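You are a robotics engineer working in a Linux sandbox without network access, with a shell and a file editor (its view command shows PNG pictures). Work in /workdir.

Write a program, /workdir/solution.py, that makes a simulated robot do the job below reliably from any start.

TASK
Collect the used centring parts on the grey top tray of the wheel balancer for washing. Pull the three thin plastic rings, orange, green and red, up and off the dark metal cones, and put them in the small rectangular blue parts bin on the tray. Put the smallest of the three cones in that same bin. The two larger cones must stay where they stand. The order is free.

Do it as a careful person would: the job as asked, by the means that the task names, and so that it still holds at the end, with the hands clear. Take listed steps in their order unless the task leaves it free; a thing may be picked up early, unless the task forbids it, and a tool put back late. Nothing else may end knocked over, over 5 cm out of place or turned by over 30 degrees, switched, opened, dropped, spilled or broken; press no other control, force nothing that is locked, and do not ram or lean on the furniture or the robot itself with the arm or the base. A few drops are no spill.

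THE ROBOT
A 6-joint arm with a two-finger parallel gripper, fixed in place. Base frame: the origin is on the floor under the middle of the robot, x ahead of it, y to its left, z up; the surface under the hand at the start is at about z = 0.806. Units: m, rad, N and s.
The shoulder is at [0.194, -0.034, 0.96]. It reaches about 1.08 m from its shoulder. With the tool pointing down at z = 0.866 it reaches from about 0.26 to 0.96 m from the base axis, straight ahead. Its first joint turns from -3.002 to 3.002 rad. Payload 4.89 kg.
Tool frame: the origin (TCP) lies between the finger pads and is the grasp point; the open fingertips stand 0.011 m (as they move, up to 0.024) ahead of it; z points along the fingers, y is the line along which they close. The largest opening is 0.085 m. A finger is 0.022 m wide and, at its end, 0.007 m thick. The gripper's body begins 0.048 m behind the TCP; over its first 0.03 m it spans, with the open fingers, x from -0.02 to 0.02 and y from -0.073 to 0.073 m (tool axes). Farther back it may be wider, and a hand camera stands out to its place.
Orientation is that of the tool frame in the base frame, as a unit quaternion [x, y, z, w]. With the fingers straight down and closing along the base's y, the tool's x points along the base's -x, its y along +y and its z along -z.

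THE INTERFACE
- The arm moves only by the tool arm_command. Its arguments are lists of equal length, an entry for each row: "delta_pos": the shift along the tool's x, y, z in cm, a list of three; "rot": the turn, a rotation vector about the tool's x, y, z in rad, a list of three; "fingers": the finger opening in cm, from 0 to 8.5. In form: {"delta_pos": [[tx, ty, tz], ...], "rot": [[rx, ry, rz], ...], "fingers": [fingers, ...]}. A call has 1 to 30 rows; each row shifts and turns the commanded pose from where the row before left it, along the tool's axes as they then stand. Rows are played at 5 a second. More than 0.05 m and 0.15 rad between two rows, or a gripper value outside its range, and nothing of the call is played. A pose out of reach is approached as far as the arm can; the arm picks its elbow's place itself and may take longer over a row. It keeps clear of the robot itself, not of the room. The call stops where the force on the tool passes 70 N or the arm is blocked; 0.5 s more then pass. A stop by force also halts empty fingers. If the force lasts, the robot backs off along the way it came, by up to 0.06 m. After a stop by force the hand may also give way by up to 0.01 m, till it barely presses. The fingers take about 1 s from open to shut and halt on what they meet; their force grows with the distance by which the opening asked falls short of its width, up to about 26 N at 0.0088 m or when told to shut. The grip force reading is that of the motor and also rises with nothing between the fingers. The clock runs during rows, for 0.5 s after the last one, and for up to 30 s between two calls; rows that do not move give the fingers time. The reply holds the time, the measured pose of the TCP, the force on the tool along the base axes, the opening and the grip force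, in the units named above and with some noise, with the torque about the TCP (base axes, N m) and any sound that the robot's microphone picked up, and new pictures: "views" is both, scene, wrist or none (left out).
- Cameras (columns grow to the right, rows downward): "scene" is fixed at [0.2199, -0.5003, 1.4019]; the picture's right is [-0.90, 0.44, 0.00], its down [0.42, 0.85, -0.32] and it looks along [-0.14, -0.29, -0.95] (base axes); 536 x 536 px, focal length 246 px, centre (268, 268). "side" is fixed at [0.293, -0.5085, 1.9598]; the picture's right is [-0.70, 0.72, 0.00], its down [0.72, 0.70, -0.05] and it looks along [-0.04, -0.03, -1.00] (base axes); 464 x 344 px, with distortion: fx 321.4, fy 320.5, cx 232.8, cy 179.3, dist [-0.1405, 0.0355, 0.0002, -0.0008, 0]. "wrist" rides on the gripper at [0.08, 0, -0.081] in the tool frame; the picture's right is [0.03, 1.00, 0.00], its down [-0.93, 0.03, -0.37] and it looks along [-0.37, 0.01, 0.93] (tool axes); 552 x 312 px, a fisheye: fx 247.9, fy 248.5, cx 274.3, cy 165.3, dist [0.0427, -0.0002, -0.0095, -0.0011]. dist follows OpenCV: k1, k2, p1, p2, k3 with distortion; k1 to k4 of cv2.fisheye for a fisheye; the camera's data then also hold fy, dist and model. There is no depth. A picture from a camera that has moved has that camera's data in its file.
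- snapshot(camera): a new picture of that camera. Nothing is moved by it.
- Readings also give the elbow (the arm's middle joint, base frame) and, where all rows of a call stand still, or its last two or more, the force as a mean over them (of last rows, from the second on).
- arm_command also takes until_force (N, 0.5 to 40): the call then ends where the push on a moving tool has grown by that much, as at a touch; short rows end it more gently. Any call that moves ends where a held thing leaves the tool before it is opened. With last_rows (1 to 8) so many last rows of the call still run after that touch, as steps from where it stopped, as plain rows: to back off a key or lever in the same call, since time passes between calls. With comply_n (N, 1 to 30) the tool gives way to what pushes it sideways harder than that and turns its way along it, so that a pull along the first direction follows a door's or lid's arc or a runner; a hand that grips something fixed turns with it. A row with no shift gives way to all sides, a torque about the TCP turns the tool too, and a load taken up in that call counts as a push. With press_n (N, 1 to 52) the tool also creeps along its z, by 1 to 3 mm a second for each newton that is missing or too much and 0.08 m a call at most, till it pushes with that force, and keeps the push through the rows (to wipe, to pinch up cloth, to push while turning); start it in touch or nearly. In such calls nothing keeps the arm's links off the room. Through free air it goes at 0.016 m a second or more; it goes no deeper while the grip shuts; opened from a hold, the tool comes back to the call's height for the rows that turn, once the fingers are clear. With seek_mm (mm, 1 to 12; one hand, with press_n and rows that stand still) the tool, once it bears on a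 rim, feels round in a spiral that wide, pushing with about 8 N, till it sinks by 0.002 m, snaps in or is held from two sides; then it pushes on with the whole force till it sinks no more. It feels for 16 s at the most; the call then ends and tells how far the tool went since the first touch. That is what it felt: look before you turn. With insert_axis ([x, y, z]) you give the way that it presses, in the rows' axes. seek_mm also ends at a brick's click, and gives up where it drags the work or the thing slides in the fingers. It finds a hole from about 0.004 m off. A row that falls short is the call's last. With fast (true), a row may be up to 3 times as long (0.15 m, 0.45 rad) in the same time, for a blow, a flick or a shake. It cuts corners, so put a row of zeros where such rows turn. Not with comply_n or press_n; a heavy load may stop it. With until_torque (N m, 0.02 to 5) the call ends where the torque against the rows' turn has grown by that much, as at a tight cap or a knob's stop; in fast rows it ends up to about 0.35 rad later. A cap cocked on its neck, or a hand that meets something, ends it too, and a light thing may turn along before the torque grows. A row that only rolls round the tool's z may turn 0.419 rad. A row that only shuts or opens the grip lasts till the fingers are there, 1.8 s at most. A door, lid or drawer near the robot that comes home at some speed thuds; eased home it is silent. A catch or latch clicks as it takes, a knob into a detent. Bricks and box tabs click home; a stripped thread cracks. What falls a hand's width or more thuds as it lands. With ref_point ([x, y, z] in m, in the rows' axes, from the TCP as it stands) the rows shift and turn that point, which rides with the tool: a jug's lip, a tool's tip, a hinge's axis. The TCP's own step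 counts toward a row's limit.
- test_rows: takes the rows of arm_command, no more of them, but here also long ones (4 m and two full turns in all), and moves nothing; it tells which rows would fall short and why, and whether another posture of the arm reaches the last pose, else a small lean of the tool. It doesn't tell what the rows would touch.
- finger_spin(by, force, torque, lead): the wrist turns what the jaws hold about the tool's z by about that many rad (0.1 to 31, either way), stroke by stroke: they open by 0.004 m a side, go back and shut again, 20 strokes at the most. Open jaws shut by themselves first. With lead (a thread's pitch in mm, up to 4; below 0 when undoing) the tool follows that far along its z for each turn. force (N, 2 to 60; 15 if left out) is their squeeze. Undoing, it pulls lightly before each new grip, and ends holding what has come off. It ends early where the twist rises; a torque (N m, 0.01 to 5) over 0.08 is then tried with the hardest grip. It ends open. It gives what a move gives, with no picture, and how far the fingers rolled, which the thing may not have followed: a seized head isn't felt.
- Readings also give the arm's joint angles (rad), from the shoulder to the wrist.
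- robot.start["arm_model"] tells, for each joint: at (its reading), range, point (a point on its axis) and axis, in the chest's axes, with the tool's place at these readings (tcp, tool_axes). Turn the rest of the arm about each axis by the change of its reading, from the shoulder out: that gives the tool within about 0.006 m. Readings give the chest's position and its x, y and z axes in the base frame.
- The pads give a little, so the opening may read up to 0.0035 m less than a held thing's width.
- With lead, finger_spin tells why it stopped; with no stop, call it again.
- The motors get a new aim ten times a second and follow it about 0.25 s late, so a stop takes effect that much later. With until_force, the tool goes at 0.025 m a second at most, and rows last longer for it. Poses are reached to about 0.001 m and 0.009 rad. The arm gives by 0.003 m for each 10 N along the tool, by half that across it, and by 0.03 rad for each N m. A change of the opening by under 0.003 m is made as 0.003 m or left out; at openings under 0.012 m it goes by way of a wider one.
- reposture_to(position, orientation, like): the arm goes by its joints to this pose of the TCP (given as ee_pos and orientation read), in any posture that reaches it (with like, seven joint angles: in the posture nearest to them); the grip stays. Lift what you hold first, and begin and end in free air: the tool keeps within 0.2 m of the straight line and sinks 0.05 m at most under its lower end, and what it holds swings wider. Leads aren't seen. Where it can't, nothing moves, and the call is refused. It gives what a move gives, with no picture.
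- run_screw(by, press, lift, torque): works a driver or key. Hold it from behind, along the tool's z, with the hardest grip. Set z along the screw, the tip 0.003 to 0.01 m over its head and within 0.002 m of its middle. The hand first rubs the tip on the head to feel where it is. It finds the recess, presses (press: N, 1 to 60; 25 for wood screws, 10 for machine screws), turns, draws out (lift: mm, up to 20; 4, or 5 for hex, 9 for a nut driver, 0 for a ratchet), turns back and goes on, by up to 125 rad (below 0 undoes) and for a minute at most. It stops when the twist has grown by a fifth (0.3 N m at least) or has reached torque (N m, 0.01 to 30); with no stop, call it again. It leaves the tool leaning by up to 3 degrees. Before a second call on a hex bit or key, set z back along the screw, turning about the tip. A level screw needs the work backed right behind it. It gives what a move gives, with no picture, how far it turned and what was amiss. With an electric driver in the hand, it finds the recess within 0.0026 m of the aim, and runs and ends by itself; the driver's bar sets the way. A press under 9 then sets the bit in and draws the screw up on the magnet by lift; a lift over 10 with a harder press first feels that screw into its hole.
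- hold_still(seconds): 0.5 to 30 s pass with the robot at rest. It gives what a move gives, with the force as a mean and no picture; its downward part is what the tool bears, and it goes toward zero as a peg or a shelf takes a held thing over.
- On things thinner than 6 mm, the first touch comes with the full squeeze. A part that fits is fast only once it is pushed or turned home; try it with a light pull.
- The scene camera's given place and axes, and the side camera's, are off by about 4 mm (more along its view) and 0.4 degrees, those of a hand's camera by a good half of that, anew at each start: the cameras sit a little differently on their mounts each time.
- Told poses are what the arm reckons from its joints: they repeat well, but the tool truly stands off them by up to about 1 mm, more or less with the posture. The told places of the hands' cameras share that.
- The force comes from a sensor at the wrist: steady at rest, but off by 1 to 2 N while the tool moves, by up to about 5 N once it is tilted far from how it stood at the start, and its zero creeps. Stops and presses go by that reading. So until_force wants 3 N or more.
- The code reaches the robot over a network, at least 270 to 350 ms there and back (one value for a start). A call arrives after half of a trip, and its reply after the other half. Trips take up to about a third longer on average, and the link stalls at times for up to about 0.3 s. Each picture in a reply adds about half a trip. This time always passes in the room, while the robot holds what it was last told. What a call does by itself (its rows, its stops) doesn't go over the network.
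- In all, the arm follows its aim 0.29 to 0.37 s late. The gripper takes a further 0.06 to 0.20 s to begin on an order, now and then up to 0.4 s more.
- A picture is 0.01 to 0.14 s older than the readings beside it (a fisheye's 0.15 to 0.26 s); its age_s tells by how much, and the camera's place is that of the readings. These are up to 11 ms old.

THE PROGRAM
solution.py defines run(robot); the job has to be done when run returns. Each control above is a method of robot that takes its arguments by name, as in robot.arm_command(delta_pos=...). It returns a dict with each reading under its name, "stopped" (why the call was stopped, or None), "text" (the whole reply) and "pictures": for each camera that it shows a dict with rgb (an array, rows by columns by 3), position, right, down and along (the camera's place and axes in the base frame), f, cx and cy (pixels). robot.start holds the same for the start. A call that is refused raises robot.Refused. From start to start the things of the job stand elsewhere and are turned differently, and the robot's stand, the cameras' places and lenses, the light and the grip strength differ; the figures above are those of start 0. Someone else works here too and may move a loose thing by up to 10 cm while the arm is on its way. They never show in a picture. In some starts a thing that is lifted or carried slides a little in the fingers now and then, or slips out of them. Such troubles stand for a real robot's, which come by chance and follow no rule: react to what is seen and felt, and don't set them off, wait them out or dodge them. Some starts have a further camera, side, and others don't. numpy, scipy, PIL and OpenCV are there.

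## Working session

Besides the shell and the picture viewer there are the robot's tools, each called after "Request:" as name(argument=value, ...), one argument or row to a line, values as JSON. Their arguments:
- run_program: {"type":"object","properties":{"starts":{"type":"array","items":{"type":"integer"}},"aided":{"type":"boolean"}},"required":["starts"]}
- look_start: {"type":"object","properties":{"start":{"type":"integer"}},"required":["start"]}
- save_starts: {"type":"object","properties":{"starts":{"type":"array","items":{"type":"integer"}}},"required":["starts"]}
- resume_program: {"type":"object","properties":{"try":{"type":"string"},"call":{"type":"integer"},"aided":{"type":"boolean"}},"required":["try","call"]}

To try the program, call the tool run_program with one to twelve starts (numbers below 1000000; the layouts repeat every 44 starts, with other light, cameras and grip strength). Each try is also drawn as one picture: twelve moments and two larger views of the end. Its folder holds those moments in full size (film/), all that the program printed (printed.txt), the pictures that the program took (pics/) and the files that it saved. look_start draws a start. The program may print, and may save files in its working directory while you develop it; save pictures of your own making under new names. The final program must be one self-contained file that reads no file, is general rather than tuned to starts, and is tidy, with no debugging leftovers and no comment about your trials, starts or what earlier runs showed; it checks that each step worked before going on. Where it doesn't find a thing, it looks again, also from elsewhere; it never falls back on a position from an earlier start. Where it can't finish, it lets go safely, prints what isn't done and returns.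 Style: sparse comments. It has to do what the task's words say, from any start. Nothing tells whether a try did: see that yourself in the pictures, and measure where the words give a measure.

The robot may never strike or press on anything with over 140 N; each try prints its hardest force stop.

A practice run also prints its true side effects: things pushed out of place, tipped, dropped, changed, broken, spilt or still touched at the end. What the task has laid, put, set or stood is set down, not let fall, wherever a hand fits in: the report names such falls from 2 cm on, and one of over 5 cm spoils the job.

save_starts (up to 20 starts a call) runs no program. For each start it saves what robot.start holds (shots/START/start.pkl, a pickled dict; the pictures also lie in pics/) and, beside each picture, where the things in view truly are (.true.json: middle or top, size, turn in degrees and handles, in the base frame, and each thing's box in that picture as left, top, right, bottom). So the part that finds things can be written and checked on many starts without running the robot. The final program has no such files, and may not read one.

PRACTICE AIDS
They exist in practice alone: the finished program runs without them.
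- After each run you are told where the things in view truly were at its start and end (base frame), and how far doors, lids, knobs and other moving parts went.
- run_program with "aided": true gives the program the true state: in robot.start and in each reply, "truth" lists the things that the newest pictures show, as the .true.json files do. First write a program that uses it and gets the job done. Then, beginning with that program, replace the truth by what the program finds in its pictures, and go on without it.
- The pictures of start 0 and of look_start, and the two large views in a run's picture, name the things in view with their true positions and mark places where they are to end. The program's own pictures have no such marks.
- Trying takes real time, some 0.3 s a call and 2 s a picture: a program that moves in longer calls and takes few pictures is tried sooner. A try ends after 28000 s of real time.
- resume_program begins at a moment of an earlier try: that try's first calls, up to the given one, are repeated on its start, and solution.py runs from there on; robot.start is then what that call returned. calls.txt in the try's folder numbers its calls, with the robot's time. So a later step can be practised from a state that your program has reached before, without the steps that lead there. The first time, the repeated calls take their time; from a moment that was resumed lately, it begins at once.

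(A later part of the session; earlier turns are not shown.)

```bash
cd /workdir && ls && cat src/00_head.py src/10_things.py
```

```text
dev
dv.py
load.py
mont.py
o1.txt
o2.txt
pics
runs
shots
solution.py
src
start0
summ.py
summ2.py
t_coarse.py
t_col.py
t_grip.py
t_kin.py
t_mon.py
t_shape.py
t_tray.py
tray0.pkl
"""Puts the three hub rings and the smallest centring cone into the blue bin on the balancer's tray."""
from dataclasses import dataclass, replace
from functools import cached_property, lru_cache
from itertools import product

import cv2
import numpy as np
from scipy.optimize import least_squares, minimize
from scipy.spatial.transform import Rotation as Rot

UP = np.array([0.0, 0.0, 1.0])


# ---------------------------------------------------------------- geometry

def unit(v):
    v = np.asarray(v, float)
    return v / (np.linalg.norm(v, axis=-1, keepdims=True) + 1e-12)


def wrap(a):
    return (a + np.pi) % (2 * np.pi) - np.pi


def heading(a):
    return np.stack([np.cos(a), np.sin(a), np.zeros_like(a)], -1)


def turn(axis, angle):
    return Rot.from_rotvec(np.asarray(axis, float) * angle).as_matrix()


def angle_between(a, b):
    return np.arccos(np.clip(np.sum(unit(a) * unit(b), -1), -1, 1))


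def frame(z, x=None):
    """Axes with the given z, and x as near as possible to the given one."""
    z = unit(z)
    x = np.eye(3)[np.argmin(abs(z))] if x is None else np.asarray(x, float)
    x = unit(x - z * (x @ z))
    return np.column_stack([x, np.cross(z, x), z])


def circle(centre, axis, radius, n):
    return centre + radius * heading(np.arange(n) * 2 * np.pi / n) @ frame(axis).T


def lattice(xs, ys, zs):
    return np.stack(np.meshgrid(xs, ys, zs, indexing="ij"), -1).reshape(-1, 3)


def flat_distance(a, b):
    return np.linalg.norm((np.asarray(a) - b)[..., :2], axis=-1)


def box_distance(pts, low, high):
    d = np.maximum(np.subtract(low, pts), np.subtract(pts, high))
    return np.linalg.norm(np.maximum(d, 0), axis=-1) + np.minimum(d.max(-1), 0)


def polygon_distance(a, b, corners):
    """Signed distance of the points (a, b) from a convex polygon that is listed anticlockwise."""
    best, inside = np.inf, True
    for (a0, b0), (a1, b1) in zip(corners, corners[1:] + corners[:1]):
        da, db = a1 - a0, b1 - b0
        t = np.clip(((a - a0) * da + (b - b0) * db) / (da * da + db * db), 0, 1)
        best = np.minimum(best, (a - a0 - t * da) ** 2 + (b - b0 - t * db) ** 2)
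        inside = inside & (da * (b - b0) - db * (a - a0) > 0)
    return np.sqrt(best) * np.where(inside, -1, 1)


def climb(score, start, steps, evaluations=250):
    """Local maximum of score near start, and its value."""
    start, steps = np.asarray(start, float), np.asarray(steps, float)
    n = len(start)
    options = dict(initial_simplex=np.vstack([np.zeros(n), np.eye(n)]),
                   xatol=0.02, fatol=np.inf, maxfev=evaluations)
    best = minimize(lambda u: -score(start + u * steps), np.zeros(n), method="Nelder-Mead", options=options)
    return start + best.x * steps, -best.fun


def sample(image, px):
    """Values of an image at fractional pixels, zero outside it."""
    flat = px.reshape(-1, 2).astype(np.float32)
    padded = np.vstack([flat, np.zeros((-len(flat) % 256, 2), np.float32)]).reshape(-1, 256, 2)
    values = cv2.remap(image, padded, None, cv2.INTER_LINEAR)
    return values.reshape((-1,) + image.shape[2:])[:len(flat)].reshape(px.shape[:-1] + image.shape[2:])


# ---------------------------------------------------------------- shapes

RING_RADII = {"orange ring": 0.0265, "red ring": 0.0345, "green ring": 0.0325}
RING_WALL = 0.0055
CONE_RADII = {"small cone": (0.04, 0.025), "middle cone": (0.05, 0.03), "large cone": (0.06, 0.035)}
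USUAL_SCALE = 0.96
ROUGH_TRAY_HEIGHT = 0.81


@dataclass
class Placed:
    centre: np.ndarray
    yaw: float

    @cached_property
    def axes(self):
        return turn(UP, self.yaw)

    def world(self, pts):
        return np.asarray(pts, float) @ self.axes.T + self.centre

    def local(self, pts):
        return (pts - self.centre) @ self.axes


@dataclass
class Tray(Placed):
    """Its centre lies on the tray's floor; the lanes run along y, with the console at -y."""
    HALF = np.array([0.376, 0.398])
    WALL, RIM = 0.012, 0.04
    DIVIDERS, DIVIDER_HALF, DIVIDER_TOP = (-0.1444, 0.1064), 0.004, 0.035
    LANES = lattice([-0.32, -0.26, -0.2, -0.08, -0.02, 0.04, 0.17, 0.24, 0.31], np.linspace(-0.32, 0.33, 12), [0])
    SCREEN = lattice([-0.14, -0.09, 0.15, 0.2], [-0.43], [0.2, 0.25, 0.37, 0.4])
    CONTROLS = [((0.042, -0.39, 0.06), (0.152, -0.367, 0.1)), ((-0.1, -0.39, 0.03), (-0.036, -0.352, 0.09))]
    FIXTURES = CONTROLS + [
        ((-0.15, -0.47, 0.0), (0.205, -0.389, 0.13)),      # console
        ((-0.18, -0.52, 0.13), (0.24, -0.42, 0.47)),       # monitor
        ((-0.9, -0.9, -0.1), (-0.27, -0.46, 0.1)),         # hinge of the hood
        ((-0.9, -0.9, 0.1), (-0.39, -0.46, 0.9)),          # hood
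        ((-0.44, 0.315, -0.05), (-0.39, 0.365, 0.095))]    # distance arm

    def holds(self, pts, margin=0.0):
        return np.all(abs(self.local(pts)[..., :2]) < self.HALF - margin, -1)

    def wall_distance(self, pts):
        p = self.local(pts)
        across = abs(np.max(abs(p[..., :2]) - self.HALF, -1) - self.WALL / 2) - self.WALL / 2
        lane = np.minimum(*[abs(p[..., 0] - x) for x in self.DIVIDERS]) - self.DIVIDER_HALF
        gaps = [np.stack([across, p[..., 2] - self.RIM], -1), np.stack([lane, p[..., 2] - self.DIVIDER_TOP], -1)]
        return np.minimum(*[box_distance(g, -1, 0) for g in gaps])

    def fixture_distance(self, pts):
        p = self.local(pts)
        low, high = p.min(0) - 0.05, p.max(0) + 0.05
        near = [box_distance(p, *b) for b in self.FIXTURES if np.all(b[0] < high) and np.all(b[1] > low)]
        return np.min(near + [np.full(len(p), 0.05)], 0)


@dataclass
class Bin(Placed):
    """A tapered open box; its centre lies on the tray, and its low end wall is at -y."""
    scale: float = USUAL_SCALE
    FOOT, MOUTH = np.array([0.0475, 0.0725]), np.array([0.0525, 0.08])
    HEIGHT, LOW_END, WALL, FLOOR = 0.075, 0.042, 0.0028, 0.003
    extent = 0.125

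    def corner(self, sx, sy, z):
        half = self.FOOT + (self.MOUTH - self.FOOT) * z / self.HEIGHT
        return self.world(self.scale * np.array([sx * half[0], sy * half[1], z]))

    def faces(self):
        c, top = self.corner, self.HEIGHT
        sides = [[c(s, -1, 0), c(s, 1, 0), c(s, 1, top), c(s, -1, top)] for s in (-1, 1)]
        ends = [[c(-1, s, 0), c(1, s, 0), c(1, s, z), c(-1, s, z)] for s, z in ((1, top), (-1, self.LOW_END))]
        return np.array(sides + ends + [[c(-1, -1, 0), c(1, -1, 0), c(1, 1, 0), c(-1, 1, 0)]])

    def label(self):
        return np.array([self.corner(sx, -1, z) for sx, z in ((-0.6, 0.01), (0.6, 0.01), (0.6, 0.032), (-0.6, 0.032))])

    def holds(self, point):
        p = self.local(point) / self.scale
        return bool(np.all(abs(p[:2]) < self.FOOT) and p[2] < self.HEIGHT)

    def distance(self, pts):
        p = self.local(pts) / self.scale
        z = p[..., 2]
        out = abs(p[..., :2]) - self.FOOT - (self.MOUTH - self.FOOT) * np.minimum(z / self.HEIGHT, 1)[..., None]
        through = abs(out + self.WALL / 2) - self.WALL / 2
        end_top = np.where(p[..., 1] > 0, self.HEIGHT, self.LOW_END)
        side = np.stack([through[..., 0], out[..., 1], z - self.HEIGHT], -1)
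        end = np.stack([out[..., 0], through[..., 1], z - end_top], -1)
        return self.scale * np.minimum(box_distance(side, -1, 0), box_distance(end, -1, 0))


@dataclass
class Part:
    """A ring or a cone: a bored body of revolution whose axis points from its wide end to its narrow end."""
    centre: np.ndarray
    axis: np.ndarray
    wide: float
    narrow: float
    bore: float
    height: float

    @classmethod
    def ring(cls, name, centre, axis, radius):
        outer = radius + RING_WALL / 2
        return cls(centre, unit(axis), outer, outer, outer - RING_WALL, 0.01 * radius / RING_RADII[name])

    @classmethod
    def cone(cls, name, foot, scale=USUAL_SCALE):
        wide, narrow = CONE_RADII[name]
        return cls(foot + UP * 0.0225 * scale, UP, wide * scale, narrow * scale, 0.02 * scale, 0.045 * scale)

    @property
    def is_ring(self):
        return self.wide == self.narrow

    @property
    def radius(self):
        return (self.narrow + self.bore) / 2

    @property
    def extent(self):
        return np.hypot(self.wide, self.height / 2)

    @property
    def tilt(self):
        return np.arccos(np.clip(abs(self.axis[2]) if self.is_ring else self.axis[2], -1, 1))

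    def end(self, sign):
        return self.centre + sign * self.axis * self.height / 2

    @cached_property
    def rims(self):
        return np.vstack([circle(self.end(-1), self.axis, self.wide, 40), circle(self.end(1), self.axis, self.narrow, 40)])

    def moved(self, p, R):
        return replace(self, centre=p + R @ self.centre, axis=R @ self.axis)

    def distance(self, pts, solid=False):
        d = pts - self.centre
        z = d @ self.axis
        rho = np.sqrt(np.maximum(np.sum(d * d, -1) - z * z, 0))
        h, bore = self.height / 2, -self.wide if solid else self.bore
        return polygon_distance(rho, z, [(bore, -h), (self.wide, -h), (self.narrow, h), (bore, h)])


FINGER_HALF_WIDTH = 0.011
MAX_OPENING = 0.085


def tip_lead(opening):
    """How far the fingertips stand ahead of the TCP."""
    return np.sqrt(0.0575 ** 2 - (opening / 2 - 0.0057) ** 2) - 0.033


@lru_cache(maxsize=None)
def hand_links(opening_mm):
    """Points along the edges of each link of the fingers, in the tool frame."""
    y, tip = opening_mm / 2000, tip_lead(opening_mm / 1000)
    shut = 1 - opening_mm / 85
    knuckle = np.array([0.0306, -0.0835]) + 0.0317 * heading(0.8 * shut - 0.12)[:2]
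    outlines = [
        (FINGER_HALF_WIDTH, 0.003, [(y, tip - 0.038), (y, tip), (y + 0.0075, tip), (y + 0.0075, tip - 0.038)]),
        (0.0065, 0.004, [(y + 0.0125, tip - 0.006), (y + 0.0125, tip - 0.038)]),
        (0.0135, 0.004, [(y + 0.003, tip - 0.039), (y + 0.0125, tip - 0.039), (y + 0.027, tip - 0.0445),
                         (y + 0.031, tip - 0.049), knuckle + (0.0055, 0.003), knuckle + (0.004, -0.006)]),
        (0.018, 0.005, [(y + 0.0135, tip - 0.05), (0.02, -0.08)])]
    links = []
    for (half, gap, corners), side in product(outlines, (-1, 1)):
        corners = np.array(corners)
        line = np.vstack([np.linspace(a, b, 2 + int(np.linalg.norm(b - a) / gap)) for a, b in zip(corners, corners[1:])])
        pts = [(x, side * a, b) for x in (-half, half) for a, b in line]
        links.append(np.array(pts + [(x, side * a, b) for x in (-half / 2, 0, half / 2) for a, b in corners]))
    return links


@lru_cache(maxsize=None)
def hand_points_mm(opening_mm):
    palm = lattice([-0.015, 0.015], np.linspace(-0.02, 0.02, 5), [-0.049])
    camera = lattice([0.062, 0.074, 0.087, 0.1], [-0.014, 0, 0.014], [-0.08, -0.112])
    body = [circle(np.array([0, 0, z]), UP, 0.04, 16) for z in (-0.098, -0.13, -0.16)]
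    return np.vstack(hand_links(opening_mm) + [palm, camera] + body)


def hand_points(opening):
    return hand_points_mm(round(1000 * opening))
```

```bash
cd /workdir && cat src/20_vision.py
```

```text
# ---------------------------------------------------------------- vision

class View:
    """One picture with its camera model."""

    def __init__(self, reply, camera):
        pic = reply["pictures"][camera]
        self.rgb = np.asarray(pic["rgb"], np.float32)
        self.grey = cv2.GaussianBlur(np.log(self.rgb.mean(2) + 15), (0, 0), 0.7)
        u, _, vt = np.linalg.svd(np.array([pic["right"], pic["down"], pic["along"]], float))
        self.told = (np.asarray(pic["position"], float), u @ vt)
        self.pos, self.axes = self.told
        self.f = np.array([pic["f"], pic.get("fy") or pic["f"]], float)
        self.c = np.array([pic["cx"], pic["cy"]], float) - 0.5
        self.fisheye = pic.get("model") == "fisheye"
        self.dist = np.zeros(5) if pic.get("dist") is None else np.asarray(pic["dist"], float)
        self.on_hand = camera == "wrist"
        free = np.ones(self.grey.shape, np.uint8)
        if self.on_hand:
            self._blank_hand(free, reply)
        self.free = cv2.erode(free, np.ones((7, 7)), borderValue=0).astype(np.float32)

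    def _blank_hand(self, free, reply):
        _, patches = cv2.connectedComponents((self.grey < np.log(27)).astype(np.uint8))
        for corner in {patches[0, 0], patches[0, -1], patches[-1, 0], patches[-1, -1]} - {0}:
            free[patches == corner] = 0
        R = Rot.from_quat(reply["orientation"]).as_matrix()
        for link in hand_links(round(1000 * reply["width"])):
            hull = cv2.convexHull(self.project(link @ R.T + reply["ee_pos"]).astype(np.int32))
            cv2.fillPoly(free, [hull], 0)
            cv2.polylines(free, [hull], True, 0, 9)

    def correct(self, mount):
        """Applies a shift and a turn of the camera, given in its own axes."""
        pos, axes = self.told
        self.pos, self.axes = pos + mount[:3] @ axes, turn(mount[3:], 1) @ axes

    def _distort(self, xy):
        k1, k2, p1, p2, k3 = self.dist
        x, y = xy[..., 0], xy[..., 1]
        s = np.minimum(x * x + y * y, 4.0)
        skew = np.stack([2 * p1 * x * y + p2 * (s + 2 * x * x), 2 * p2 * x * y + p1 * (s + 2 * y * y)], -1)
        return xy * (1 + s * (k1 + s * (k2 + s * k3)))[..., None] + skew

    def _bend(self, theta):
        k, s = self.dist, np.minimum(theta * theta, 2.0)
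        return 1 + s * (k[0] + s * (k[1] + s * (k[2] + s * k[3])))

    def project(self, pts):
        c = (pts - self.pos) @ self.axes.T
        if not self.fisheye:
            return self._distort(c[..., :2] / np.maximum(c[..., 2:], 0.02)) * self.f + self.c
        r = np.hypot(c[..., 0], c[..., 1]) + 1e-12
        theta = np.arctan2(r, c[..., 2])
        return c[..., :2] * (theta * self._bend(theta) / r)[..., None] * self.f + self.c

    def bearings(self, px):
        """Unit rays through pixels, in the camera's axes."""
        xy = (px - self.c) / self.f
        if self.fisheye:
            theta = r = np.linalg.norm(xy, axis=-1, keepdims=True) + 1e-12
            for _ in range(8):
                theta = r / self._bend(theta)
            return np.hstack([xy * np.sin(theta) / r, np.cos(theta)])
        plain = xy
        for _ in range(12):
            plain = plain + xy - self._distort(plain)
        return unit(np.hstack([plain, np.ones((len(xy), 1))]))

    def sees(self, pts):
        return sample(self.free, self.project(pts)) > 0.5

    def pixels_per_metre(self, point):
        px = self.project(circle(point, point - self.pos, 0.01, 4))
        return np.linalg.norm(px[:2] - px[2:], axis=1).mean() / 0.02

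    def outline(self, corners, pieces=4):
        """Pixels along a closed polygon in space."""
        corners = np.asarray(corners)
        steps = np.arange(pieces)[:, None] / pieces
        pts = corners[..., None, :] + steps * (np.roll(corners, -1, -2) - corners)[..., None, :]
        return self.project(pts.reshape(corners.shape[:-2] + (-1, 3)))

    def read_colours(self, tray):
        """Hue and colourfulness of what lies on the tray, with the tray's own grey as white."""
        lanes = tray.world(Tray.LANES)
        greys = sample(self.rgb, self.project(lanes))[self.sees(lanes)] + 1
        cast = np.median(greys / greys.mean(1, keepdims=True), 0) if len(greys) > 8 else np.ones(3, np.float32)
        rgb = cv2.GaussianBlur(self.rgb, (0, 0), 0.5) / np.clip(cast, 0.85, 1.15)
        self.hue = (cv2.cvtColor(rgb, cv2.COLOR_RGB2HSV)[..., 0] + 60) % 360 - 60
        self.colour = (rgb.max(2) - rgb.min(2)) / (rgb.max(2) + 30)
        self.on_tray = np.zeros_like(self.free)
        x, y = Tray.HALF + Tray.WALL
        rim = tray.world([(-x, -y, 0.03), (x, -y, 0.03), (x, y, 0.03), (-x, y, 0.03)])
        cv2.fillPoly(self.on_tray, [self.outline(rim, 40).astype(np.int32)], 1)
        for low, high in Tray.CONTROLS:
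            hull = cv2.convexHull(self.project(tray.world(lattice(*zip(low, high)))).astype(np.int32))
            cv2.fillPoly(self.on_tray, [hull], 0)
        self.plain = self.free * (cv2.dilate(self.colour, np.ones((3, 3))) < 0.22)

    def tint(self, hues, on_tray=True):
        """Colourfulness of the pixels within a range of hues."""
        return self.colour * ((self.hue > hues[0]) & (self.hue <= hues[1])) * (self.on_tray if on_tray else 1)

    def edges(self, px, normals, reach=1.2):
        """Softly limited rise of the brightness along normals; zero where the picture cannot tell."""
        rise = sample(self.grey, px + reach * normals) - sample(self.grey, px - reach * normals)
        return np.tanh(rise / 0.2) * sample(self.plain, px)


def curve_normals(px):
    along = unit(np.gradient(px, axis=-2))
    return np.stack([along[..., 1], -along[..., 0]], -1)


def tray_likeness(tray, view):
    """How well the lit screen and the even grey lanes agree with a pose of the tray."""
    screen, lanes = tray.world(Tray.SCREEN), tray.world(Tray.LANES)
    rgb = sample(view.rgb, view.project(screen))[view.sees(screen)]
    lit = np.where((rgb[:, 2] > 150) & (rgb[:, 2] > rgb[:, 0] + 10), 1, -1).sum() / (len(rgb) + 2)
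    logs = np.log(sample(view.rgb, view.project(lanes))[view.sees(lanes)] + 10)
    if len(logs) < 10:
        return 0.0
    off = logs - np.median(logs, 0)
    shade = off.mean(1, keepdims=True)
    return 0.5 * lit + np.mean((abs(shade[:, 0]) < 0.25) & (abs(off - shade).max(1) < 0.04))


def find_tray(views):
    """The tray, by matching its walls and dividers on the pictures laid flat; None if nothing resembles it."""
    cell = 0.01
    xs, ys = np.arange(-0.9, 1.7, cell / 2), np.arange(-1.7, 1.7, cell / 2)
    level = np.dstack([*np.meshgrid(xs, ys), np.full((len(ys), len(xs)), ROUGH_TRAY_HEIGHT + 0.03)])
    field = 0
    for view in views:
        px = view.project(level)
        grey = sample(view.grey, px)
        gx, gy = cv2.Sobel(grey, cv2.CV_32F, 1, 0) / 8, cv2.Sobel(grey, cv2.CV_32F, 0, 1) / 8
        power = gx * gx + gy * gy
        lines = np.dstack([gx * gx - gy * gy, 2 * gx * gy, -power]) / (power + 0.025 ** 2)[..., None]
        lines[..., 2] += 0.3
        field = field + cv2.GaussianBlur(lines * sample(view.free, px)[..., None], (0, 0), 1.5)[::2, ::2]

    u, v = np.meshgrid(np.arange(-60, 61) * cell, np.arange(-60, 61) * cell)
    half_x, half_y = Tray.HALF
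    guesses = []
    for yaw in np.radians(np.arange(0, 360, 2.5)):
        x, y = np.cos(yaw) * u + np.sin(yaw) * v, np.cos(yaw) * v - np.sin(yaw) * u
        off_line = np.min([abs(x - k) for k in (-half_x, half_x) + Tray.DIVIDERS], 0)
        ridges = (np.exp(-(off_line / 0.012) ** 2) * (abs(y) < half_y)
                  - np.exp(-((abs(y) - half_y) / 0.012) ** 2) * (abs(x) < half_x))
        bare = (abs(x) < half_x) & (abs(y) < half_y - 0.025) & (off_line > 0.028)
        template = np.dstack([ridges * np.cos(2 * yaw), ridges * np.sin(2 * yaw), 0.15 * bare]).astype(np.float32)
        match = cv2.matchTemplate(field, template, cv2.TM_CCORR)
        for _ in range(3):
            j, i = np.unravel_index(match.argmax(), match.shape)
            guesses.append((match[j, i], Tray(np.array([xs[2 * i + 120], ys[2 * j + 120], ROUGH_TRAY_HEIGHT]), yaw)))
            match[max(j - 8, 0):j + 9, max(i - 8, 0):i + 9] = 0
    top = max(m for m, _ in guesses)
    ranked = [(m / top + np.mean([tray_likeness(t, v) for v in views]), t) for m, t in guesses if m > 0.55 * top]
    score, tray = max(ranked, key=lambda r: r[0], default=(0, None))
    return fit_tray(tray, views) if score > 1.4 else None


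def fit_tray(tray, views, wide=True):
    """Refines the tray's pose on the edges of its walls and dividers."""
    (x, y), d = Tray.HALF, Tray.DIVIDER_HALF
    lines = []
    for s in (-1, 1):
        for out, z, facing in ((Tray.WALL, Tray.RIM, 0), (0, Tray.RIM, 0), (0, 0, -s)):
            lines += [((s * (x + out), -y, z), (s * (x + out), y, z), (facing, 0, 0)),
                      ((-x, s * (y + out), z), (x, s * (y + out), z), (0, facing, 0))]
        for k, (z, facing) in product(Tray.DIVIDERS, ((Tray.DIVIDER_TOP, 0), (0, s))):
            lines.append(((k + s * d, -y, z), (k + s * d, y, z), (facing, 0, 0)))
    sets = []
    for view in views:
        eye = tray.local(view.pos)
        pts = np.array([np.linspace(a, b, 40) for a, b, facing in lines if (eye - a) @ facing >= 0])
        keep = view.sees(tray.world(pts)) & (angle_between(eye - pts, UP) < 1.1)
        if keep.any():
            sets.append((view, pts[keep], curve_normals(view.project(tray.world(pts)))[keep]))

    def shifted(q):
        return Tray(tray.world([q[0], q[1], 0]), tray.yaw + q[2])

    def score(q):
        moved = shifted(q)
        return sum(abs(view.edges(view.project(moved.world(pts)), normals)).sum() for view, pts, normals in sets)

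    best = np.zeros(3)
    if wide:
        shifts, turns = np.linspace(-0.024, 0.024, 17), np.linspace(-0.035, 0.035, 11)
        best = max(lattice(shifts, [0], turns), key=score)
        best = max(lattice(best[:1], 1.5 * np.linspace(-0.024, 0.024, 33), best[2:]), key=score)
    return shifted(climb(score, best, [0.002, 0.002, 0.004], 80)[0])


def tray_map(tray, z, cell):
    """A grid of points over the tray, rows by columns by 3."""
    xs, ys = [np.arange(-h, h, cell) for h in Tray.HALF]
    return tray.world(lattice(xs, ys, [z])).reshape(len(xs), len(ys), 3)


def peaks(values, grid, count, apart):
    values, found = values.copy(), []
    for _ in range(count):
        at = np.unravel_index(values.argmax(), values.shape)
        found.append((grid[at], values[at]))
        values[flat_distance(grid, grid[at]) < apart] = -np.inf
    return found


def colour_spots(views, tray, hues, size, least_area, count=1):
    """Middles of the largest patches of a colour on the tray."""
    cell = 0.003
    grid = tray_map(tray, 0.03, cell)
    cover = np.max([sample(v.tint(hues), v.project(grid)) > 0.12 for v in views], 0).astype(np.float32)
    area = cv2.GaussianBlur(cover, (0, 0), size / cell, borderType=cv2.BORDER_CONSTANT) * 2 * np.pi * size ** 2
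    return [p for p, a in peaks(area, grid, count, 2.5 * size) if a > least_area]


def ring_pixels(view, hues, near, within, on_tray=True):
    """Rays to the pixels of a ring's colour around a point, in the camera's axes, and the mask they come from."""
    tint = view.tint(hues, on_tray)
    window = np.zeros_like(tint)
    cv2.fillPoly(window, [view.project(circle(near, near - view.pos, within, 24)).astype(np.int32)], 1)
    tint = tint * window
    strong = tint[tint > 0.11]
    if len(strong) < 8:
        return np.zeros((0, 3)), window * 0
    mask = tint > max(0.11, 0.6 * np.percentile(strong, 90))
    px = np.argwhere(mask)[:, ::-1].astype(float)
    return view.bearings(px[np.random.default_rng(0).permutation(len(px))[:400]]), mask.astype(np.float32)


def circle_misses(view, bearings, centre, axis, radius, n=32):
    """By how much each ray passes a circle."""
    rays = bearings @ view.axes
    side = unit(np.cross(rays, view.axes[1]))
    pts = centre - view.pos + radius * (1 + (np.pi / n) ** 2 / 3) * \
        heading(np.linspace(0, 2 * np.pi, n + 1)) @ frame(axis, (0.8, 0.5, 0.33)).T
    a, b = side @ pts.T, np.cross(rays, side) @ pts.T
    da, db, a, b = np.diff(a), np.diff(b), a[:, :-1], b[:, :-1]
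    t = np.clip(-(a * da + b * db) / (da * da + db * db + 1e-15), 0, 1)
    gaps = (a + t * da) ** 2 + (b + t * db) ** 2
    at = (np.arange(len(rays)), gaps.argmin(1))
    return np.sqrt(gaps[at]) * np.sign(a[at] * db[at] - b[at] * da[at])


def tipped(axis, lean):
    return unit(frame(axis) @ turn([lean[0], lean[1], 0], 1) @ UP)


def ring_agreement(ring, view, hues, on_tray=True):
    """The share of the ring that shows its colour in a picture, and the share of that colour that it explains."""
    bearings, mask = ring_pixels(view, hues, ring.centre, ring.wide + 0.015, on_tray)
    pts = circle(ring.centre, ring.axis, ring.radius, 60)
    seen = view.sees(pts)
    if seen.sum() < 12 or not len(bearings):
        return 0.0, 0.0
    slack = 0.0065 + 1 / view.pixels_per_metre(ring.centre)
    misses = circle_misses(view, bearings, ring.centre, ring.axis, ring.radius)
    return np.mean(sample(mask, view.project(pts))[seen] > 0.3), np.mean(abs(misses) < slack)


def fit_ring(name, guess, views, hues, any_way=False, on_tray=True, within=0.065, trust=(0.05, 5.0, 0.003)):
    """The ring that lies closest to the rays of its colour. trust: likely errors of the guess's place, axis, radius."""
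    sets = [(v, ring_pixels(v, hues, guess.centre, within, on_tray)[0]) for v in views]
    sets = [(v, rays) for v, rays in sets if len(rays) >= 8]
    if not sets:
        return None
    spread = np.repeat(trust, (3, 2, 1))

    def solve(axis, start, count):
        def residuals(q):
            pose = (guess.centre + q[:3], tipped(axis, q[3:5]), guess.radius + q[5])
            misses = np.hstack([circle_misses(v, rays[:count], *pose) for v, rays in sets]) / 0.005
            return np.hstack([np.sign(misses) * np.sqrt(np.log1p(misses ** 2) * 100 / len(misses)), q / spread])
        return least_squares(residuals, start, x_scale=[1, 1, 1, 30, 30, 1], max_nfev=15, xtol=1e-3, ftol=1e-4), axis

    axes = [guess.axis] + (list(unit(heading(np.arange(6) * np.pi / 3) + 0.6 * UP)) if any_way else [])
    best, axis = min((solve(a, np.zeros(6), 70) for a in axes), key=lambda s: s[0].cost)
    q = solve(axis, best.x, 400)[0].x
    axis = tipped(axis, q[3:5])
    return Part.ring(name, guess.centre + q[:3], axis * np.sign(axis[2] + 1e-9), guess.radius + q[5])


def fit_mount(ring, views, hues, rest_height):
    """How the hand's camera is off its told place, from views of a ring whose lowest point has a known height."""
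    sets = [(v, ring_pixels(v, hues, ring.centre, ring.wide + 0.02)[0]) for v in views]

    def residuals(q):
        moved = replace(ring, centre=ring.centre + q[:3], axis=tipped(ring.axis, q[3:5]))
        misses = []
        for view, rays in sets:
            view.correct(q[6:])
            misses.append(circle_misses(view, rays, moved.centre, moved.axis, ring.radius + q[5]) / 0.005)
        misses = np.hstack(misses)
        sag = ring.wide * np.sin(ring.tilt) * (ring.tilt > 0.1) + ring.height / 2 * np.cos(ring.tilt)
        return np.hstack([np.sign(misses) * np.sqrt(np.log1p(misses ** 2) * 1000 / len(misses)),
                          (moved.centre[2] - sag - rest_height) / 0.001,
                          q[6:] / [0.0025, 0.0025, 0.004, 0.004, 0.004, 0.004]])

    scale = [1, 1, 1, 30, 30, 1, 1, 1, 1, 4, 4, 4]
    return least_squares(residuals, np.zeros(12), x_scale=scale, max_nfev=12, xtol=1e-3, ftol=1e-5).x[6:]


def cone_contours(cone, view):
    """Pixels and outward normals along the cone's outline, its bore and the edge of the end that faces the camera."""
    hull = cv2.convexHull(view.project(cone.rims).astype(np.float32))[:, 0]
    hull = np.vstack([hull, hull[:1]])
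    run = np.hstack([0, np.cumsum(np.linalg.norm(np.diff(hull, axis=0), axis=1))])
    at = np.linspace(0, run[-1], 48, endpoint=False)
    sign = 1 if (view.pos - cone.centre) @ cone.axis > 0 else -1
    curves = [np.column_stack([np.interp(at, run, hull[:, k]) for k in (0, 1)])]
    curves += [view.project(circle(cone.end(sign), cone.axis, r, 48))
               for r in (cone.bore, cone.narrow if sign > 0 else cone.wide)]
    px = np.array(curves)
    normals = curve_normals(px)
    outward = np.sign(np.sum(normals * (px - px.mean(1, keepdims=True)), -1, keepdims=True))
    facing = np.clip(4 * sign * unit(view.pos - cone.end(sign)) @ cone.axis, 0, 1)
    return px, normals * outward, facing


def cone_score(cone, views, shifts=np.zeros((1, 3)), reach=1.2):
    """How well a dark body with a darker bore shows at the cone's place, for each shift of it."""
    total = 0
    for view in views:
        px, normals, facing = cone_contours(cone, view)
        offsets = view.project(cone.centre + shifts) - view.project(cone.centre)
        rise = view.edges(px + offsets[:, None, None], normals, reach)
        total = total + 0.5 * rise[:, 0].mean(1) + facing * (0.35 * rise[:, 1] + 0.15 * abs(rise[:, 2])).mean(1)
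    return total / len(views)


def fit_upright_cone(names, foot, views, scale=USUAL_SCALE, span=0.016):
    """Of the named cones, the one that best fits near a point of the floor: its score, name and shape."""
    shifts = lattice(*[np.arange(-span, span + 0.001, 0.002)] * 2, [0])
    fits = []
    for name in names:
        def build(q):
            return Part.cone(name, foot + [q[0], q[1], 0], q[2])

        shift = shifts[cone_score(Part.cone(name, foot, scale), views, shifts, 2.0).argmax()]
        q, score = climb(lambda q: cone_score(build(q), views)[0] - 6 * (q[2] - scale) ** 2,
                         [shift[0], shift[1], scale], [0.0015, 0.0015, 0.025], 70)
        fits.append((score, name, build(q)))
    return max(fits, key=lambda f: f[0])


def dark_spots(views, tray, z, size, count, near=None, within=np.inf):
    """Places on the tray that are darker than their surroundings at the given height."""
    cell = 0.004
    grid = tray_map(tray, z, cell)
    total, seen_by = 0, 0
    for view in views:
        px = view.project(grid)
        weight = sample(view.plain * view.on_tray, px) * (angle_between(view.pos - grid, UP) < 1.25)
        grey = sample(view.grey, px) * weight
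        blur = [[cv2.GaussianBlur(m, (0, 0), s / cell) for m in (grey, weight)] for s in (size, 0.05)]
        (inner, inner_weight), (outer, outer_weight) = blur
        seen = inner_weight > 0.35
        total = total + seen * (outer / (outer_weight + 1e-6) - inner / (inner_weight + 1e-6))
        seen_by = seen_by + seen
    dark = total / (seen_by + 0.3) * (tray.wall_distance(grid - (z - 0.02) * UP) > 0.012)
    if near is not None:
        dark = dark * (flat_distance(grid, near) < within)
    return [p - z * UP for p, depth in peaks(dark, grid, count, 0.06) if depth > 0.17]


def find_cones(views, tray, near=None, within=np.inf):
    """The upright cones that show in the views, by name."""
    found = {}
    for foot in dark_spots(views, tray, 0.043, 0.008, 3 if near is not None else 6, near, within):
        seeing = [v for v in views if v.sees(foot + 0.04 * UP)]
        if seeing:
            score, name, cone = fit_upright_cone(CONE_RADII, foot, seeing)
            if score > found.get(name, (0.2,))[0]:
                found[name] = (score, cone)
    return found


class BinSight:
    """Compares poses of the bin with the blue of one picture."""

    def __init__(self, view, hues, near):
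        self.view = view
        px = view.project(circle(near + 0.035 * UP, near - view.pos, 0.16, 24))
        self.low = np.maximum(px.min(0), 0).astype(int)
        high = np.maximum(px.max(0), self.low + 1).astype(int)
        crop = np.s_[self.low[1]:high[1], self.low[0]:high[0]]
        blue = np.clip((view.tint(hues, on_tray=False) - 0.15) / 0.2, 0, 1)
        self.evidence = (blue - (1 - blue) * view.free * ((view.colour < 0.2) | (blue > 0)))[crop].astype(np.float32)

    def draw(self, tub):
        mask = np.zeros((2 * self.evidence.shape[0], 2 * self.evidence.shape[1]), np.uint8)
        shapes = [(face, 255) for face in self.view.outline(tub.faces())]
        if tub.local(self.view.pos)[1] < -0.075 - 0.1 * tub.local(self.view.pos)[2]:
            shapes.append((self.view.outline(tub.label()), 0))
        for px, value in shapes:
            cv2.fillPoly(mask, [np.round((px - self.low + 0.25) * 16).astype(np.int32)], value, shift=3)
        return cv2.resize(mask, self.evidence.shape[::-1], interpolation=cv2.INTER_AREA).astype(np.float32) / 255

    def match(self, tub):
        return float(self.draw(tub).ravel() @ self.evidence.ravel())


def fit_bin(guess, views, hues, any_way=False, sized=False):
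    """The bin whose outline covers the blue of the views best, and how well, up to 1."""
    sights = [BinSight(v, hues, guess.centre) for v in views]
    sights = [(s, np.maximum(s.evidence, 0).sum()) for s in sights if s.evidence.size]
    sights = [(s, blue) for s, blue in sights if blue > 40]
    if not sights:
        return guess, 0.0

    def build(q):
        return Bin(guess.centre + [q[0], q[1], 0], q[2], guess.scale if sized else np.clip(q[3], 0.85, 1.1))

    def score(q):
        tub = build(q)
        return np.mean([s.match(tub) / blue for s, blue in sights])

    starts = [(0, 0, guess.yaw, guess.scale)]
    if any_way:
        turns = sorted([(0, 0, yaw, guess.scale) for yaw in np.arange(12) * np.pi / 12], key=score)[-2:]
        starts = [np.add(q, (0, 0, flip, 0)) for q in turns for flip in (0, np.pi)]
    count = 3 if sized else 4
    rough = max((climb(score, q[:count], [0.008, 0.008, 0.12, 0.03][:count], 60) for q in starts), key=lambda r: r[1])
    q, best = climb(score, rough[0], [0.002, 0.002, 0.03, 0.01][:count], 100)
    return build(q), best
```

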